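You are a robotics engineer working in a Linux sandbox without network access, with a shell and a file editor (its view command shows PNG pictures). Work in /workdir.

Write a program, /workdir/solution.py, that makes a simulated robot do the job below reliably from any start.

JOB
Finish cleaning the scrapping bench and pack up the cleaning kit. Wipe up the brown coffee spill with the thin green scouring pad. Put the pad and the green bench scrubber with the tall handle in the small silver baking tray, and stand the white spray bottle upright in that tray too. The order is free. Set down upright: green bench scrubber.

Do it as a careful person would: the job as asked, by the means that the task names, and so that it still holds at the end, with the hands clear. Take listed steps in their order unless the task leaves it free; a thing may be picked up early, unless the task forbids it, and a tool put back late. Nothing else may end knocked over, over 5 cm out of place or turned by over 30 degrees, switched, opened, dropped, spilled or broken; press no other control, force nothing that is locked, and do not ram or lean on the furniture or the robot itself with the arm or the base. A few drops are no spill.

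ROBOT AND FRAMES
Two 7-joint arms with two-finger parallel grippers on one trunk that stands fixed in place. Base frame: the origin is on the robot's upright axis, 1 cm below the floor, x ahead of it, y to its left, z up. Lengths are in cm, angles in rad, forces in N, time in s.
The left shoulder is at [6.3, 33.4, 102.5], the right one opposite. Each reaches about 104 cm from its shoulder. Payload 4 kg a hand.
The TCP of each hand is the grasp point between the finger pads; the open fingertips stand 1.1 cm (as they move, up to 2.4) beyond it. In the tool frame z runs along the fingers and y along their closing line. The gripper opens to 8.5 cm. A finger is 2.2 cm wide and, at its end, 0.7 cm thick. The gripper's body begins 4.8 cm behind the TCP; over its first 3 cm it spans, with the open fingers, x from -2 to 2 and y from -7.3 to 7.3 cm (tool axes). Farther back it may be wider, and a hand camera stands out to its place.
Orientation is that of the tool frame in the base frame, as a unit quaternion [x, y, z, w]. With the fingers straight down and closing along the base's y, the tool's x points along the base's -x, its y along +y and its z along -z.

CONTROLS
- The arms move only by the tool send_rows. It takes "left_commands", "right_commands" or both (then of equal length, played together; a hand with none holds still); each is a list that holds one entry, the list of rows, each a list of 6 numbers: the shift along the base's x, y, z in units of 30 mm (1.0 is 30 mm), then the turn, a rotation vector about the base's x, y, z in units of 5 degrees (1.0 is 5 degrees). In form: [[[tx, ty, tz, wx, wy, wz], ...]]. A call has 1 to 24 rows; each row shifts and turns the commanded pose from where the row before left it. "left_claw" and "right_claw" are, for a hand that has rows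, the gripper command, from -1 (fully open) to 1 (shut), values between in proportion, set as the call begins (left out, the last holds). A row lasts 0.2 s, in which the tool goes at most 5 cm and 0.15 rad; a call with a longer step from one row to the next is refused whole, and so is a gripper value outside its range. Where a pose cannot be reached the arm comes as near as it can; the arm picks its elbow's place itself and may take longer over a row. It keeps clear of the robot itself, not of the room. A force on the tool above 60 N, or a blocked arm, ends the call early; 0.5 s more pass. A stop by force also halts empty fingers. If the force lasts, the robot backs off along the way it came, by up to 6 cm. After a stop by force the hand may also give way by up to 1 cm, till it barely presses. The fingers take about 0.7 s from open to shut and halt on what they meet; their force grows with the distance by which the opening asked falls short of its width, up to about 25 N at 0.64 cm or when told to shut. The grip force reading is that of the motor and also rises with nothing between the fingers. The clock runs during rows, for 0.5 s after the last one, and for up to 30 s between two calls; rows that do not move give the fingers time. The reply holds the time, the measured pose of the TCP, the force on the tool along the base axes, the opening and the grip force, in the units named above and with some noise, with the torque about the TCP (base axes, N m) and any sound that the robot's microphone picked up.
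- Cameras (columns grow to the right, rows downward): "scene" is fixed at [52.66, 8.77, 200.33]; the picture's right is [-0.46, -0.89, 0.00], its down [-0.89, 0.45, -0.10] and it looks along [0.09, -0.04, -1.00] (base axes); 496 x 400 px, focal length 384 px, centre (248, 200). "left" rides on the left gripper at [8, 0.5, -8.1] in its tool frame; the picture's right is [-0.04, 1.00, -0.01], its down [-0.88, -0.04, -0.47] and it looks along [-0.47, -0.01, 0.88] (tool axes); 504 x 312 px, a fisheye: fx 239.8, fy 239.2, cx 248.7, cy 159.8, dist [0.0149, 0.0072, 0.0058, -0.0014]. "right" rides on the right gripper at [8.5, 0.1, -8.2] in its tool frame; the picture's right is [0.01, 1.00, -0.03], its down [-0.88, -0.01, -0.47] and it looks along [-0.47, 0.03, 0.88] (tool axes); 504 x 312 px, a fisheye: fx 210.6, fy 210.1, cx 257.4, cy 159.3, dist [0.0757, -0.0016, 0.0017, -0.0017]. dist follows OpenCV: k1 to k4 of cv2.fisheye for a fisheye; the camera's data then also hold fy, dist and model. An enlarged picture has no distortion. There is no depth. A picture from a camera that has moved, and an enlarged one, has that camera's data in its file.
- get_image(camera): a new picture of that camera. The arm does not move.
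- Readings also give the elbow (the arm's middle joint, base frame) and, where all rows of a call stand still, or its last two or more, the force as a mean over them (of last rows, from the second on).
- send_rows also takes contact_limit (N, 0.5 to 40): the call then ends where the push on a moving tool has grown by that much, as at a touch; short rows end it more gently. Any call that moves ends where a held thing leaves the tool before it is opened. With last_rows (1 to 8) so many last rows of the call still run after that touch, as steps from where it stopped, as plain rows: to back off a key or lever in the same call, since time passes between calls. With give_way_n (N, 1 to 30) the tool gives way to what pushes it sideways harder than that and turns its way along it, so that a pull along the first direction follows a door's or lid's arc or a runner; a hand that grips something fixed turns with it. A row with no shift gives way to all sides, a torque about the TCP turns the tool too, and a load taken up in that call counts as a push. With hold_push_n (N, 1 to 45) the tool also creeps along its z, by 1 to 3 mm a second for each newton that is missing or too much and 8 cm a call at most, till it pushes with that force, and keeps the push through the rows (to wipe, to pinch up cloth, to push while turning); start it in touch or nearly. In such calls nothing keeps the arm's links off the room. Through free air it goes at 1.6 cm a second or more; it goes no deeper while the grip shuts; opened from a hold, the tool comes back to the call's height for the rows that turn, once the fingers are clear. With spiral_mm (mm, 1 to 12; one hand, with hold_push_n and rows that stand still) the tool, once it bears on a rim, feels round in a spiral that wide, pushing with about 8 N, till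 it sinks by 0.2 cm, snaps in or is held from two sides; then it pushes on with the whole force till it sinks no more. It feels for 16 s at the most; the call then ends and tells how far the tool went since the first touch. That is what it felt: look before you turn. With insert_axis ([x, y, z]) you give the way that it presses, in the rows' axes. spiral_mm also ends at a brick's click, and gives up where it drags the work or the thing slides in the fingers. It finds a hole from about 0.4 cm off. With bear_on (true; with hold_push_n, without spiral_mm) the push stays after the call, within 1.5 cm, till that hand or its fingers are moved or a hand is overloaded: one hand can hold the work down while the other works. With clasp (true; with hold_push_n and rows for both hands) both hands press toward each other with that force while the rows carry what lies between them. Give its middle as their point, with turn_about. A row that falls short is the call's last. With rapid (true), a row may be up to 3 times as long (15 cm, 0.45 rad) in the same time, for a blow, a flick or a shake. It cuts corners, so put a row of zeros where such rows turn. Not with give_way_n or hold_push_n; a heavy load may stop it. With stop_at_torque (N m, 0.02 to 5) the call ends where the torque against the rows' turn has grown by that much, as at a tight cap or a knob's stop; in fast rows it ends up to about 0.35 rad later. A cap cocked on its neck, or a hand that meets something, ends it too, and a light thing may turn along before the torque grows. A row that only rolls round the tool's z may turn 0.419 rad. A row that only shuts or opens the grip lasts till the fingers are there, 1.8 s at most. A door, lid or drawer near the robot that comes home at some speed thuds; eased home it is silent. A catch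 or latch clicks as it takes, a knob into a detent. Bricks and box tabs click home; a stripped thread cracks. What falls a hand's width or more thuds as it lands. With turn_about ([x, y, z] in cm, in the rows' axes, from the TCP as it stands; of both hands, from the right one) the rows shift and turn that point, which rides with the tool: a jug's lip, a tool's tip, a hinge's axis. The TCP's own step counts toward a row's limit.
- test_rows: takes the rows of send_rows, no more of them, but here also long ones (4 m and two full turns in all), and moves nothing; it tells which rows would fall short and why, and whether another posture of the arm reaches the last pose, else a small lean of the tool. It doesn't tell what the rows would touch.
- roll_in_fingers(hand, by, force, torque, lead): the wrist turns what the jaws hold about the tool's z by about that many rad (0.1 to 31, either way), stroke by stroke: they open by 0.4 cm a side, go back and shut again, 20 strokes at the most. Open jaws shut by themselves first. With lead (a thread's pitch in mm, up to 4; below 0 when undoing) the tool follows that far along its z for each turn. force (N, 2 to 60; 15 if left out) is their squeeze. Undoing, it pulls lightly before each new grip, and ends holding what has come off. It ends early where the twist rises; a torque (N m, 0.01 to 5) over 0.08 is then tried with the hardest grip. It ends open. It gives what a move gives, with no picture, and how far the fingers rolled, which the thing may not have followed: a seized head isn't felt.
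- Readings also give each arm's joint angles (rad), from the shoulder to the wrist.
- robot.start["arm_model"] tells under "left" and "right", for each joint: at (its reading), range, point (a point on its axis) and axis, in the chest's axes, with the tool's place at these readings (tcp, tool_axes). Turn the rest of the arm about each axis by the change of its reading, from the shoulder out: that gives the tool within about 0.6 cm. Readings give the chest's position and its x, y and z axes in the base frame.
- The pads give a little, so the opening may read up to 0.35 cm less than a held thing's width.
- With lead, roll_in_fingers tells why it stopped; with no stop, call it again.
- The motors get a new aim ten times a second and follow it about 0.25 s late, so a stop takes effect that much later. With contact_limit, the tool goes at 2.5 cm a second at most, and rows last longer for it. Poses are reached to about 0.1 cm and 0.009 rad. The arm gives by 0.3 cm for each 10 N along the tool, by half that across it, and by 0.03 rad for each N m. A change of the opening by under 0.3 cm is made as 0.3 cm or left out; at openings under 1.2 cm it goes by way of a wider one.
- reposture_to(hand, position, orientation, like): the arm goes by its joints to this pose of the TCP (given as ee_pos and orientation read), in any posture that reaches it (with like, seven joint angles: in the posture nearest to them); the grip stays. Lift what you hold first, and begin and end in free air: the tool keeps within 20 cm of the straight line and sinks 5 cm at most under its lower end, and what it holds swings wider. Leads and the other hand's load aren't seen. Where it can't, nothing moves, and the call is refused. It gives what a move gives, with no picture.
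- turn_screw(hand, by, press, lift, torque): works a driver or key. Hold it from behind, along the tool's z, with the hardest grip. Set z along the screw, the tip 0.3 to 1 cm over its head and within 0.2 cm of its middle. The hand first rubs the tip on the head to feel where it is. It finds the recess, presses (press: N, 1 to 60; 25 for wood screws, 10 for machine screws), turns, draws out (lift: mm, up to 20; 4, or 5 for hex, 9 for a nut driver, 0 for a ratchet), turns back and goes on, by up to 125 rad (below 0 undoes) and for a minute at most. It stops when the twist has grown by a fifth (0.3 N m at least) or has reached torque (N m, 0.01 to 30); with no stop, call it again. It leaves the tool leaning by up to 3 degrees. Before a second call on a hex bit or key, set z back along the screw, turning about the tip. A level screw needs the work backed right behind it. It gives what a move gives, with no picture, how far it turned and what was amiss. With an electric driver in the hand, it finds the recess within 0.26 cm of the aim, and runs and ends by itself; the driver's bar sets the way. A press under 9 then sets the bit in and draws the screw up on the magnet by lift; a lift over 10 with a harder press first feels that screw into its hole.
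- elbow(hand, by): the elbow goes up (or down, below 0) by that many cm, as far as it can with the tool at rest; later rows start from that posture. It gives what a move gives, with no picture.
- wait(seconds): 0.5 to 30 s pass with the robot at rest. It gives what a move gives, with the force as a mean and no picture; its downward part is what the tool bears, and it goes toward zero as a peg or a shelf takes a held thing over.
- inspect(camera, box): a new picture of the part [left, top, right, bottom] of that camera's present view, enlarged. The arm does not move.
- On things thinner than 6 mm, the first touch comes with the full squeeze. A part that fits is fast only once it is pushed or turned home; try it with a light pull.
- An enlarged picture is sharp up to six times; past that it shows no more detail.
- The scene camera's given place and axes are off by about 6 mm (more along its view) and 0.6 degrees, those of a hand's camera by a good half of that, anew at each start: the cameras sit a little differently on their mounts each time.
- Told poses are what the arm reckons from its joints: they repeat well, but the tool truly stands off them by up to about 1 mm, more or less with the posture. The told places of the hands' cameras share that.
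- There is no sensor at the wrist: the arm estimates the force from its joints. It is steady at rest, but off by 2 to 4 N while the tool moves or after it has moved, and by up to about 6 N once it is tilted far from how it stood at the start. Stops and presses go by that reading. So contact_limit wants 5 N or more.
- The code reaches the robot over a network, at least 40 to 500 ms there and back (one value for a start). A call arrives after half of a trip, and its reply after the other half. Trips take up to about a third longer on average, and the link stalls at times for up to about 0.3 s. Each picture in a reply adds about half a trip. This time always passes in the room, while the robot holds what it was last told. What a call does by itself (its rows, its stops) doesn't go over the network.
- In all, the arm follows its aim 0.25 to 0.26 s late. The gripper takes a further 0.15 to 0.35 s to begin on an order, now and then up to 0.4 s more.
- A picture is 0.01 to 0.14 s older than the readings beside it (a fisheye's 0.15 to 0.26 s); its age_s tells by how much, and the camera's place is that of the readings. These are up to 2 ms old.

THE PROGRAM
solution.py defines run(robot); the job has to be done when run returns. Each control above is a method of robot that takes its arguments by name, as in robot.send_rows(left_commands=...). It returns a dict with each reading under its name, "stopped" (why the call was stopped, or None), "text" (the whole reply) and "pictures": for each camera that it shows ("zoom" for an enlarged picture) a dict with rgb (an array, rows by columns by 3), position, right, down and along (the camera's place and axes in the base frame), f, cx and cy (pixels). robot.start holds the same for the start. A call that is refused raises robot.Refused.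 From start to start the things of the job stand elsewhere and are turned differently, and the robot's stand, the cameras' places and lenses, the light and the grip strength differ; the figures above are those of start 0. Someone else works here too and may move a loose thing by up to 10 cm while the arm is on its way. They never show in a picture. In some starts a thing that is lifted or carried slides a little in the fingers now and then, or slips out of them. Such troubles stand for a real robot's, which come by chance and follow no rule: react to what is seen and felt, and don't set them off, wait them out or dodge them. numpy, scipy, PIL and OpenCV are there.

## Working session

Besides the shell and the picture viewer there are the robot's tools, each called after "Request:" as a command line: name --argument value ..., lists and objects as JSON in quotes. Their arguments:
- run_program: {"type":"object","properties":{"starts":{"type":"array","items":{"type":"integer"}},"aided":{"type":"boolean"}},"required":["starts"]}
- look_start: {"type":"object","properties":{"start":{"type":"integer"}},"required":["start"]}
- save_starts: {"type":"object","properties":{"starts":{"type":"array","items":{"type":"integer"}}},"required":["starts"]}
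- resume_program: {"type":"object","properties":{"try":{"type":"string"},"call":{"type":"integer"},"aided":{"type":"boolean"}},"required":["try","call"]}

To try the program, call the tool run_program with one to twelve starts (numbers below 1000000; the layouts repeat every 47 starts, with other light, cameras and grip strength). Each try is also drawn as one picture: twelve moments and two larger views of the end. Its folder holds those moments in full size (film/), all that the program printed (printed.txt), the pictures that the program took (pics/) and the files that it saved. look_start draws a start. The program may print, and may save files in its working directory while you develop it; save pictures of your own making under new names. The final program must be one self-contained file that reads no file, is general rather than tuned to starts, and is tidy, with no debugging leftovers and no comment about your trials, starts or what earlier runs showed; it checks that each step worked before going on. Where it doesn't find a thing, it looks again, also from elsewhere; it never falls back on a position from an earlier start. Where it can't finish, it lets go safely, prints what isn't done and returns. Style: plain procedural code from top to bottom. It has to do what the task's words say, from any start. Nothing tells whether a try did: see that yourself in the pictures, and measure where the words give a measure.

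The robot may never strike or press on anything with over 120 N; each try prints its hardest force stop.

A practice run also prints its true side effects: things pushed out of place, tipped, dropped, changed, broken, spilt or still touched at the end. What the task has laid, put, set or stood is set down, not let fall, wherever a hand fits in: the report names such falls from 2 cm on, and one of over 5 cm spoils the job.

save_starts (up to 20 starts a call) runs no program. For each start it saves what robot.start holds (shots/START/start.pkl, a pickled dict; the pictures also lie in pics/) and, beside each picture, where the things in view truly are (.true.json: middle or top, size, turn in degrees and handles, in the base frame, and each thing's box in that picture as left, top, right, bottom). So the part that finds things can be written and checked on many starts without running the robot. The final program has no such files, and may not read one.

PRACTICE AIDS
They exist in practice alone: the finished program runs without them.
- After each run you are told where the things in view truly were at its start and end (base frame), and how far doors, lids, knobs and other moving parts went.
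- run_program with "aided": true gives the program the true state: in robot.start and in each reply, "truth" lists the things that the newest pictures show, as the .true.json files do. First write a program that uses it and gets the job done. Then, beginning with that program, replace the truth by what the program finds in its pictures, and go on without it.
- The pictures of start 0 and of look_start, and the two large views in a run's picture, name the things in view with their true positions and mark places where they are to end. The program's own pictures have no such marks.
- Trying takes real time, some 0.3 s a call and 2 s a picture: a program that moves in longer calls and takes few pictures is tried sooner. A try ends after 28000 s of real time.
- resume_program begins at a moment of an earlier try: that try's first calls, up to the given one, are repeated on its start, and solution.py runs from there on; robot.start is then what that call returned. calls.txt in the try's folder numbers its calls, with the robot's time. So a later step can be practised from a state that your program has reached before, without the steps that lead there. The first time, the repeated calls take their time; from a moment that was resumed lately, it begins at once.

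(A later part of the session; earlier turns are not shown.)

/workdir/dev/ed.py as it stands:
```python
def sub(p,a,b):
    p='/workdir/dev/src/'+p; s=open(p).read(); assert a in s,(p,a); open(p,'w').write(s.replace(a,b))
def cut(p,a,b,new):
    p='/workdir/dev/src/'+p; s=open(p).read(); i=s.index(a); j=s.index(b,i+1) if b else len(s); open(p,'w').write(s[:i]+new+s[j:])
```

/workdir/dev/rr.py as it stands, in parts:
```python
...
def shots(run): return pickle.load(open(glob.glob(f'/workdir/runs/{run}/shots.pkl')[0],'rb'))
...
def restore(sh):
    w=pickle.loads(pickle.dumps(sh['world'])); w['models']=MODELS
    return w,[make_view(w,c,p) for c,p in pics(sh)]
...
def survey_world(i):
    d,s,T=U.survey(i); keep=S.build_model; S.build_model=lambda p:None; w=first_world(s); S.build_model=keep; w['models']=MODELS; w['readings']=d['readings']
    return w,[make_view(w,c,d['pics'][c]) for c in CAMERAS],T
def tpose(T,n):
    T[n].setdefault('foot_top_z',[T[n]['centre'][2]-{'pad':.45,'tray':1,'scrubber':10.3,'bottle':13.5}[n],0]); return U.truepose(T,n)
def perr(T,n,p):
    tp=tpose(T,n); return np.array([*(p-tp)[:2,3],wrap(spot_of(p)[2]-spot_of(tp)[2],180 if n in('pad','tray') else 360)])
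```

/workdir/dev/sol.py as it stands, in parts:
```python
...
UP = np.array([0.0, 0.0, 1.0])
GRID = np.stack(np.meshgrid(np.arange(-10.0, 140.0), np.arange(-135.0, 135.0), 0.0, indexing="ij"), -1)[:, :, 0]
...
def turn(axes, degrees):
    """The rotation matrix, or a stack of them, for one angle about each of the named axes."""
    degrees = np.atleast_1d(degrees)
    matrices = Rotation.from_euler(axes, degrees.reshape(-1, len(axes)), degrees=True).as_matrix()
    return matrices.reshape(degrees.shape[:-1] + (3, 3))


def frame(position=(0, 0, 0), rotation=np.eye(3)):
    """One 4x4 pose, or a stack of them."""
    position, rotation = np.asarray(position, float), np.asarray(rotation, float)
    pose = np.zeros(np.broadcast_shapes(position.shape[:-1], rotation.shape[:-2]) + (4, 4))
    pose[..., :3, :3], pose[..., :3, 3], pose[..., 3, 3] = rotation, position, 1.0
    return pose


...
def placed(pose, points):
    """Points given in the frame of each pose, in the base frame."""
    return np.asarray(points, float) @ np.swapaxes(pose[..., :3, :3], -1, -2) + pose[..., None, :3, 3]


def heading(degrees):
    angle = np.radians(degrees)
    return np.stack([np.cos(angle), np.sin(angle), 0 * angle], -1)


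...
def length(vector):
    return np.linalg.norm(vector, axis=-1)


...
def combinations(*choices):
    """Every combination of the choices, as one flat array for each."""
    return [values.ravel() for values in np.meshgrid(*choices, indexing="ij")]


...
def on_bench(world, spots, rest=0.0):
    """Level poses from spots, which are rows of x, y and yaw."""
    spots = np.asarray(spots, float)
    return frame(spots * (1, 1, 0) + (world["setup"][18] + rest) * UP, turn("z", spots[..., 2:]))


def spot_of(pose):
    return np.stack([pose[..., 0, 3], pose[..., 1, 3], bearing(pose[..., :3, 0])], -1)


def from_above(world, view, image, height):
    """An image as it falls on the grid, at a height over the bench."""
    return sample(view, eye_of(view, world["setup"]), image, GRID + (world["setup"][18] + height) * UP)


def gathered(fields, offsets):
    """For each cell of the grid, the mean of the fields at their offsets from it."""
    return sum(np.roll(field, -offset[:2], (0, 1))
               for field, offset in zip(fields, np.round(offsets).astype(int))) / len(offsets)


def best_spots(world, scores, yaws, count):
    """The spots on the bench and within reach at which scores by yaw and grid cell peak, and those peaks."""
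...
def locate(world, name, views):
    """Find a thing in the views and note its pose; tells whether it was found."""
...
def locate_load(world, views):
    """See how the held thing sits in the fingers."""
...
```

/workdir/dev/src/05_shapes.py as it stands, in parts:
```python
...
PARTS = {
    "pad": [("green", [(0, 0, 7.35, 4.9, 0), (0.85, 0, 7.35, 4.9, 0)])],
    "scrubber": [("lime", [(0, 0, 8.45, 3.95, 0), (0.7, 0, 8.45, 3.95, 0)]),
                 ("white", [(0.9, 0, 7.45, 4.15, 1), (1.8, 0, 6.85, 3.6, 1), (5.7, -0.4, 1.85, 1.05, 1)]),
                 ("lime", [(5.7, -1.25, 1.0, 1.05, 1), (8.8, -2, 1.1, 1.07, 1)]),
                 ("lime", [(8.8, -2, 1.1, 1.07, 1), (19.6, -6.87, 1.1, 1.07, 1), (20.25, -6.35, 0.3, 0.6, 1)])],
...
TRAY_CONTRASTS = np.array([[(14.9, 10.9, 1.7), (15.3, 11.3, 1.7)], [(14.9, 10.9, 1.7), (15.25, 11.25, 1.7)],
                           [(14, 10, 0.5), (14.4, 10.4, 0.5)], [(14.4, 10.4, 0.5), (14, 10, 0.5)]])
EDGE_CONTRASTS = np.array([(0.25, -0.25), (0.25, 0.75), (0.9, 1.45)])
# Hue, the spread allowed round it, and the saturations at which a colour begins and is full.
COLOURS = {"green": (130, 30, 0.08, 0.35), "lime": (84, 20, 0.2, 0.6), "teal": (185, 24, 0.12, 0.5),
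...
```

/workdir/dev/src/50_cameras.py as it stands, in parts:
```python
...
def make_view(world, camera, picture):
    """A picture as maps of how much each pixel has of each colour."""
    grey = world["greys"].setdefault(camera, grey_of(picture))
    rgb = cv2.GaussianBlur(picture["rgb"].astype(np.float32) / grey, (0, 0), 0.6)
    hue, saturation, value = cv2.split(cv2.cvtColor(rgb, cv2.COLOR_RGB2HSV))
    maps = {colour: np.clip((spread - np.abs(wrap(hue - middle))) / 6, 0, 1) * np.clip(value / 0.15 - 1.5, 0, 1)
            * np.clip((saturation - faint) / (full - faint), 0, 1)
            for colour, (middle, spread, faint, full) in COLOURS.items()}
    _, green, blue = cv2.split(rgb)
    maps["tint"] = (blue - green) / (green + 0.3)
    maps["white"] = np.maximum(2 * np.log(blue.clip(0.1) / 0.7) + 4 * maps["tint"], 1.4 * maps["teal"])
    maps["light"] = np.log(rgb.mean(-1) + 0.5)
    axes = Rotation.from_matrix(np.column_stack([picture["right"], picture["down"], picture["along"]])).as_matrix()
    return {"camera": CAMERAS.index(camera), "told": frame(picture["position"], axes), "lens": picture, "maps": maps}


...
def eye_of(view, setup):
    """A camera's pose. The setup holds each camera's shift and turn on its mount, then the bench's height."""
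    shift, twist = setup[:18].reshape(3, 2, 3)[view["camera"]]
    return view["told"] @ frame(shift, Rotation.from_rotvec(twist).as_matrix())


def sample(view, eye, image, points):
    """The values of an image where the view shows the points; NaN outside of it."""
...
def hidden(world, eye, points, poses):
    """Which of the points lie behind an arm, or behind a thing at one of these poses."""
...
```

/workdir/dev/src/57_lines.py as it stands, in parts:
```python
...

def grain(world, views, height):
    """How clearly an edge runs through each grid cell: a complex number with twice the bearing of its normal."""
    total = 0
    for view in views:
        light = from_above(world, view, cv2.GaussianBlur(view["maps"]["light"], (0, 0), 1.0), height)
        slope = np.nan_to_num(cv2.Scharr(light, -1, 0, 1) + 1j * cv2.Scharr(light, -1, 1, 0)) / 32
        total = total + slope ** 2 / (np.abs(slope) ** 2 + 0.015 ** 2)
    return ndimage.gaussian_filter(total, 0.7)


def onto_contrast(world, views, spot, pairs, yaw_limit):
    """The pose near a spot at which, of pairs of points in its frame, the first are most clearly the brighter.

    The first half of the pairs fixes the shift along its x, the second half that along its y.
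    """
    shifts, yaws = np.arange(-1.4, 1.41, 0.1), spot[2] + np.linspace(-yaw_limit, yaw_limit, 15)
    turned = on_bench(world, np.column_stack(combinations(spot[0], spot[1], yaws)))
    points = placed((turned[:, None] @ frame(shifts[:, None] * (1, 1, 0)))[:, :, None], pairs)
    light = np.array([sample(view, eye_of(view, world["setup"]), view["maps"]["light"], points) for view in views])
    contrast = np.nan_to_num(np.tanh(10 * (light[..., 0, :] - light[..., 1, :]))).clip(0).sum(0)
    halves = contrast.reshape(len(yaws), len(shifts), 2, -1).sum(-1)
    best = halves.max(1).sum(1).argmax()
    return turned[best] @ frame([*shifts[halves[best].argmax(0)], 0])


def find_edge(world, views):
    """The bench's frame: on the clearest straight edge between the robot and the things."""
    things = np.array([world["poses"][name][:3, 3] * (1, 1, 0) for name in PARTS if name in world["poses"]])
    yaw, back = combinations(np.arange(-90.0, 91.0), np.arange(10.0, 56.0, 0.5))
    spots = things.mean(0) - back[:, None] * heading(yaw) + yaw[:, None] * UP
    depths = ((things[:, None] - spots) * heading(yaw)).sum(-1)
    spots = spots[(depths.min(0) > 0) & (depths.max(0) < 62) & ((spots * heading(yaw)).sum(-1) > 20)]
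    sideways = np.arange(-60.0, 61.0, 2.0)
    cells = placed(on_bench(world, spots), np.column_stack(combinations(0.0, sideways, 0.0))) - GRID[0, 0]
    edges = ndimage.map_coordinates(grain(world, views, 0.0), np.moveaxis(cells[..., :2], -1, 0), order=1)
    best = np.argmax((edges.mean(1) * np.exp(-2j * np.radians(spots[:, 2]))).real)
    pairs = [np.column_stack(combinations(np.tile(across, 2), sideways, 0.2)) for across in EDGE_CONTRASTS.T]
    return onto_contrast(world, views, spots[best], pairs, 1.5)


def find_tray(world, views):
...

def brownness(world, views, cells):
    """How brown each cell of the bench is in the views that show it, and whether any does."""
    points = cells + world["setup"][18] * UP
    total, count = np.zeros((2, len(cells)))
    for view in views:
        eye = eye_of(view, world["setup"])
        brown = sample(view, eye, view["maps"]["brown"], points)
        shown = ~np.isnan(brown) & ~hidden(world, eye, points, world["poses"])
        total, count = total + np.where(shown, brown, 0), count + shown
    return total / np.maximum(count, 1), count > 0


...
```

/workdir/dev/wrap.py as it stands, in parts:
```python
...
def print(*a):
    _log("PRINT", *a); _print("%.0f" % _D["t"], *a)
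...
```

```bash
cd /workdir/dev && python - <<'E'
from ed import *
cut('57_lines.py','def grain','def brownness','''def grain(world, views, height):
    """How clearly an edge runs through each grid cell: a complex number with twice the bearing of its normal."""
    total = 0
    for view in views:
        images = [from_above(world, view, cv2.GaussianBlur(view["maps"][key], (0, 0), 1.0), height)
                  for key in ("light", "tint")]
        slopes = np.nan_to_num([cv2.Scharr(image, -1, 0, 1) + 1j * cv2.Scharr(image, -1, 1, 0) for image in images]) / 32
        total = total + (slopes ** 2).sum(0) / ((np.abs(slopes) ** 2).sum(0) + 0.015 ** 2)
    return ndimage.gaussian_filter(total, 0.7)


def onto_contrast(world, views, spot, pairs, yaw_limit):
    """The pose near a spot at which, of pairs of points in its frame, the first are the brighter, and how clearly.

    The first half of the pairs fixes the shift along its x, the second half that along its y.
    """
    shifts, yaws = np.arange(-1.4, 1.41, 0.1), spot[2] + np.linspace(-yaw_limit, yaw_limit, 15)
    turned = on_bench(world, np.column_stack(combinations(spot[0], spot[1], yaws)))
    points = placed((turned[:, None] @ frame(shifts[:, None] * (1, 1, 0)))[:, :, None], pairs)
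    contrast, count = 0, 0
    for view in views:
        eye = eye_of(view, world["setup"])
        shown = in_sight(world, view, placed(on_bench(world, spot), pairs[0]))
        light = sample(view, eye, view["maps"]["light"], points)
        contrast, count = contrast + shown * np.nan_to_num(np.tanh(-10 * np.diff(light, axis=-2))).clip(0), count + shown
    halves = contrast.reshape(len(yaws), len(shifts), 2, -1).sum(-1) / (count.reshape(2, -1).sum(-1) + 30)
    best = halves.max(1).sum(1).argmax()
    return turned[best] @ frame([*shifts[halves[best].argmax(0)], 0]), halves[best].max(0).min()


def find_edge(world, views):
    """A spot on the clearest straight edge between the robot and the things, turned toward the things."""
    things = np.array([world["poses"][name][:3, 3] * (1, 1, 0) for name in PARTS if name in world["poses"]])
    yaw, back = combinations(np.arange(-90.0, 91.0), np.arange(10.0, 56.0, 0.5))
    spots = things.mean(0) - back[:, None] * heading(yaw) + yaw[:, None] * UP
    depths = ((things[:, None] - spots) * heading(yaw)).sum(-1)
    ahead = np.min([((spots - arm["shoulder"]) * heading(yaw)).sum(-1) for arm in world["arms"].values()], axis=0)
    spots = spots[(depths.min(0) > 0) & (depths.max(0) < 62) & (ahead > 8) & ((spots * heading(yaw)).sum(-1) > 28)]
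    cells = placed(on_bench(world, spots), np.column_stack(combinations(0.0, ALONG_EDGE, 0.0))) - GRID[0, 0]
    edges = ndimage.map_coordinates(grain(world, views, 0.0), np.moveaxis(cells[..., :2], -1, 0), order=1)
    return spots[np.argmax((edges.mean(1) * np.exp(-2j * np.radians(spots[:, 2]))).real)]


def locate_bench(world, views):
    spot = spot_of(world["poses"]["bench"]) if "bench" in world["poses"] else find_edge(world, views)
    pairs = [np.column_stack(combinations(np.tile(across, 2), ALONG_EDGE, 0.2)) for across in EDGE_CONTRASTS.T]
    world["poses"]["bench"] = onto_contrast(world, views, spot, pairs, 1.5)[0]


def locate_tray(world, views):
    """Find the tray as the rectangle of its size whose rim shows best; tells whether it was found."""
    side = np.linspace(-0.9, 0.9, 16)
    sides = np.array([np.column_stack(combinations(*ends, 1.0))
                      for ends in ((-1, side), (1, side), (side, -1), (side, 1))])
    edges, yaws, scores = grain(world, views, 1.3), np.arange(0, 180, 4), []
    for yaw in yaws:
        across = (edges * np.exp(-2j * np.radians(yaw))).real.astype(np.float32)
        shown = [gathered([sign * across] * len(side), points * TRAY_CONTRASTS[0, 0] @ turn("z", yaw).T)
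                 for sign, points in zip((1, 1, -1, -1), sides)]
        scores.append(np.prod(np.clip(shown, 0.02, None), axis=0) ** 0.25)
    pairs = (sides.reshape(-1, 1, 1, 3) * TRAY_CONTRASTS).reshape(-1, 2, 3).swapaxes(0, 1)
    spots, clar = best_spots(world, np.array(scores), yaws, 3)
    return [onto_contrast(world, views, spot, pairs, 3.5) for spot in [*spots, spot_of(world["poses"]["tray"])]], clar


''')
sub('57_lines.py','''        eye = eye_of(view, world["setup"])
        brown = sample(view, eye, view["maps"]["brown"], points)
        shown = ~np.isnan(brown) & ~hidden(world, eye, points, world["poses"])
''','''        brown = sample(view, eye_of(view, world["setup"]), view["maps"]["brown"], points)
        shown = in_sight(world, view, points)
''')
open('/workdir/dev/src/50_cameras.py','a').write('''
def in_sight(world, view, points):
    eye = eye_of(view, world["setup"])
    return ~np.isnan(sample(view, eye, view["maps"]["light"], points)) & ~hidden(world, eye, points, world["poses"])

''')
sub('50_cameras.py','(blue - green) / (green + 0.3)','2 * (blue - green) / (green + 0.3)')
sub('50_cameras.py','4 * maps["tint"]','2 * maps["tint"]')
sub('05_shapes.py','# Hue, the','ALONG_EDGE = np.arange(-60.0, 61.0, 2.0)\n# Hue, the')
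E
cat > t5.py <<'E'
from rr import *
def dataset():
    for run,ids in (('014_start2',range(17,35)),('014_start3',[0,1,13,16,21,22,23,24,27,28,31,32,33,36,40,44,45,46,47,48]),('014_start0',(0,1,9,12,15,17,20)),('014_start5',(0,1,2,10,11,17))):
        sh=shots(run)
        for i in ids: 
            if len(sh[i]['pics'])==3: yield (run[9:],i,*restore(sh[i]),sh[i]['truth'])
    for i in U.SURV: yield ('surv',i,*survey_world(i))
for run,i,w,v,T in dataset():
    for n in PARTS: locate_load(w,v) if w['load'].get('name')==n else locate(w,n,v)
    w['poses']['tray']=tpose(T,'tray'); F,cl=locate_tray(w,v)
    E=[perr(T,'tray',p) for p,c in F]; ok=[length(e*(1,1,.2))<1.3 for e in E]
    print(run,i,'prior %.2f'%F[-1][1],E[-1].round(1),'|',' '.join('%s%.2f/%.1f'%('+' if o else '-',c,k) for o,(p,c),k in zip(ok,F,cl)))
E
OMP_NUM_THREADS=1 python t5.py
```

```text
2 17 prior 0.41 [0. 0. 0.] | +0.40/1.3 -0.07/0.7 -0.10/0.7
2 18 prior 0.40 [0. 0. 0.] | +0.39/1.2 -0.04/0.8 -0.05/0.8
2 19 prior 0.41 [ 0.2 -0.   0. ] | +0.40/1.3 -0.05/0.7 -0.12/0.6
2 20 prior 0.47 [ 0.2 -0.   0. ] | +0.45/0.8 -0.05/0.6 -0.06/0.6
2 23 prior 0.46 [ 0.2 -0.   0.5] | +0.47/0.8 -0.06/0.6 -0.06/0.6
2 24 prior 0.45 [0.2 0.1 0. ] | +0.19/0.6 -0.23/0.5 -0.05/0.5
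2 25 prior 0.40 [ 0.1 -0.   0. ] | +0.23/1.0 -0.13/0.6 -0.12/0.5
2 26 prior 0.42 [ 0.1 -0.   0. ] | +0.34/1.0 +0.20/0.9 -0.09/0.6
2 27 prior 0.45 [ 0.1 -0.   0.5] | +0.44/0.6 -0.05/0.6 +0.20/0.6
2 28 prior 0.39 [0.  0.  0.5] | +0.34/1.2 -0.12/0.6 -0.05/0.5
2 29 prior 0.37 [-0.  -0.1  0. ] | +0.36/0.7 +0.34/0.7 -0.17/0.5
2 32 prior 0.39 [-0.  -0.1  0. ] | +0.38/0.7 +0.23/0.6 -0.17/0.5
2 33 prior 0.32 [ 0.1 -0.1  0.5] | +0.29/0.6 -0.17/0.5 -0.04/0.5
2 34 prior 0.34 [-0.  -0.1  0. ] | +0.34/1.2 -0.06/0.6 -0.12/0.6
3 0 prior 0.40 [0.2 0.1 0.5] | +0.40/2.1 -0.06/0.8 -0.10/0.7
3 1 prior 0.41 [0.3 0.1 0. ] | +0.41/1.3 -0.04/0.6 -0.06/0.6
3 13 prior 0.44 [-0.1  0.2  0.5] | +0.44/1.4 -0.13/0.8 -0.07/0.7
3 16 prior 0.39 [0.  0.1 0. ] | +0.39/2.0 -0.06/0.7 -0.10/0.7
3 21 prior 0.35 [0.  0.1 0. ] | -0.13/0.7 -0.05/0.7 -0.07/0.6
3 22 prior 0.36 [-0.   0.1  0. ] | -0.06/0.7 -0.13/0.6 -0.06/0.6
3 23 prior 0.36 [0.1 0.2 1. ] | +0.37/1.6 -0.06/0.8 -0.04/0.7
3 24 prior 0.39 [-0.   0.1  0. ] | +0.37/0.7 -0.07/0.7 -0.07/0.7
3 27 prior 0.33 [-0.   0.2  0.5] | +0.32/0.6 -0.08/0.6 -0.04/0.6
3 28 prior 0.33 [0.  0.1 0. ] | +0.26/0.9 -0.12/0.7 -0.08/0.7
3 31 prior 0.38 [0.  0.  0.5] | +0.36/1.6 -0.10/0.8 -0.06/0.7
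3 32 prior 0.37 [0.  0.1 0.5] | +0.37/1.6 -0.09/0.9 -0.05/0.6
3 33 prior 0.37 [0.  0.1 0.5] | +0.37/1.5 -0.10/0.9 -0.05/0.7
3 36 prior 0.40 [0.  0.1 0.5] | +0.40/1.6 -0.10/0.8 -0.16/0.6
3 40 prior 0.37 [0.  0.1 0. ] | +0.37/1.5 -0.10/0.9 -0.09/0.6
3 44 prior 0.37 [0.1 0.2 0. ] | +0.36/1.3 -0.09/1.0 -0.04/0.6
3 45 prior 0.36 [0.  0.1 0. ] | +0.35/0.9 -0.10/0.7 -0.06/0.7
3 46 prior 0.37 [0.  0.1 0. ] | -0.19/0.9 -0.08/0.8 -0.11/0.8
3 47 prior 0.35 [0.  0.1 0. ] | +0.21/1.0 -0.08/0.8 -0.05/0.7
3 48 prior 0.36 [0.  0.1 0.5] | +0.28/1.3 -0.14/1.0 -0.10/0.6
0 0 prior 0.32 [0.8 0.7 0.5] | +0.31/1.8 -0.07/0.8 -0.06/0.8
0 1 prior 0.36 [0.7 0.6 0.5] | +0.35/1.3 -0.10/0.6 -0.12/0.6
0 9 prior 0.32 [0.3 0.3 0. ] | +0.32/1.7 -0.08/0.6 -0.09/0.6
0 12 prior 0.32 [0.1 0.1 0. ] | +0.32/1.3 -0.07/0.4 -0.03/0.4
0 15 prior 0.34 [-0.   0.1  0. ] | +0.32/1.8 -0.09/0.9 -0.16/0.7
0 17 prior 0.35 [-0.8 -0.1  0. ] | -0.08/0.7 +0.35/0.7 -0.10/0.5
0 20 prior 0.39 [0.1 0.4 0.5] | +0.38/0.8 -0.16/0.7 -0.11/0.6
5 0 prior 0.45 [-0.2  0.1  0.5] | +0.44/2.0 -0.06/1.1 -0.06/0.6
5 1 prior 0.50 [-0.1  0.2  0.5] | +0.49/1.3 -0.07/0.7 -0.12/0.5
5 2 prior 0.49 [-0.   0.1  0.5] | +0.49/1.4 -0.12/0.6 -0.07/0.5
5 10 prior 0.45 [-0.2  0.   0.5] | +0.45/2.0 -0.07/0.6 -0.07/0.5
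5 11 prior 0.46 [-0.2 -0.1  0.5] | +0.45/1.6 -0.05/0.5 -0.04/0.5
5 17 prior 0.45 [-0.   0.1  0. ] | +0.45/0.9 -0.08/0.7 -0.07/0.6
surv 0 prior 0.33 [0.6 0.5 0. ] | +0.30/1.6 -0.07/0.8 -0.06/0.7
surv 1 prior 0.44 [-0.2  0.1  0. ] | +0.43/1.6 -0.08/0.7 -0.08/0.7
surv 3 prior 0.38 [0.1 0.  0.5] | +0.39/2.0 -0.06/0.8 -0.04/0.8
surv 8 prior 0.36 [-0.  -0.1  0.5] | +0.34/1.7 -0.08/0.8 -0.06/0.7
surv 9 prior 0.33 [ 0.5 -0.8 -0.5] | +0.33/1.7 -0.13/1.0 -0.12/0.7
surv 10 prior 0.38 [-0.1 -0.3  0. ] | +0.40/1.9 -0.07/0.9 -0.05/0.9
surv 12 prior 0.24 [ 0.6 -0.3 -0.5] | +0.24/2.1 -0.05/0.7 -0.06/0.7
surv 14 prior 0.37 [ 0.3 -0.   0. ] | +0.38/1.9 -0.05/0.8 -0.11/0.7
surv 16 prior 0.31 [ 0.2 -0.2 -0.5] | +0.31/2.0 -0.19/0.8 -0.06/0.8
surv 19 prior 0.35 [0.1 0.2 0.5] | +0.35/2.0 -0.05/0.8 -0.06/0.7
surv 21 prior 0.40 [ 0.5 -0.   0. ] | +0.40/1.8 -0.08/0.7 -0.04/0.7
surv 28 prior 0.37 [0.2 0.1 0. ] | +0.37/1.8 -0.06/0.6 -0.05/0.6
```

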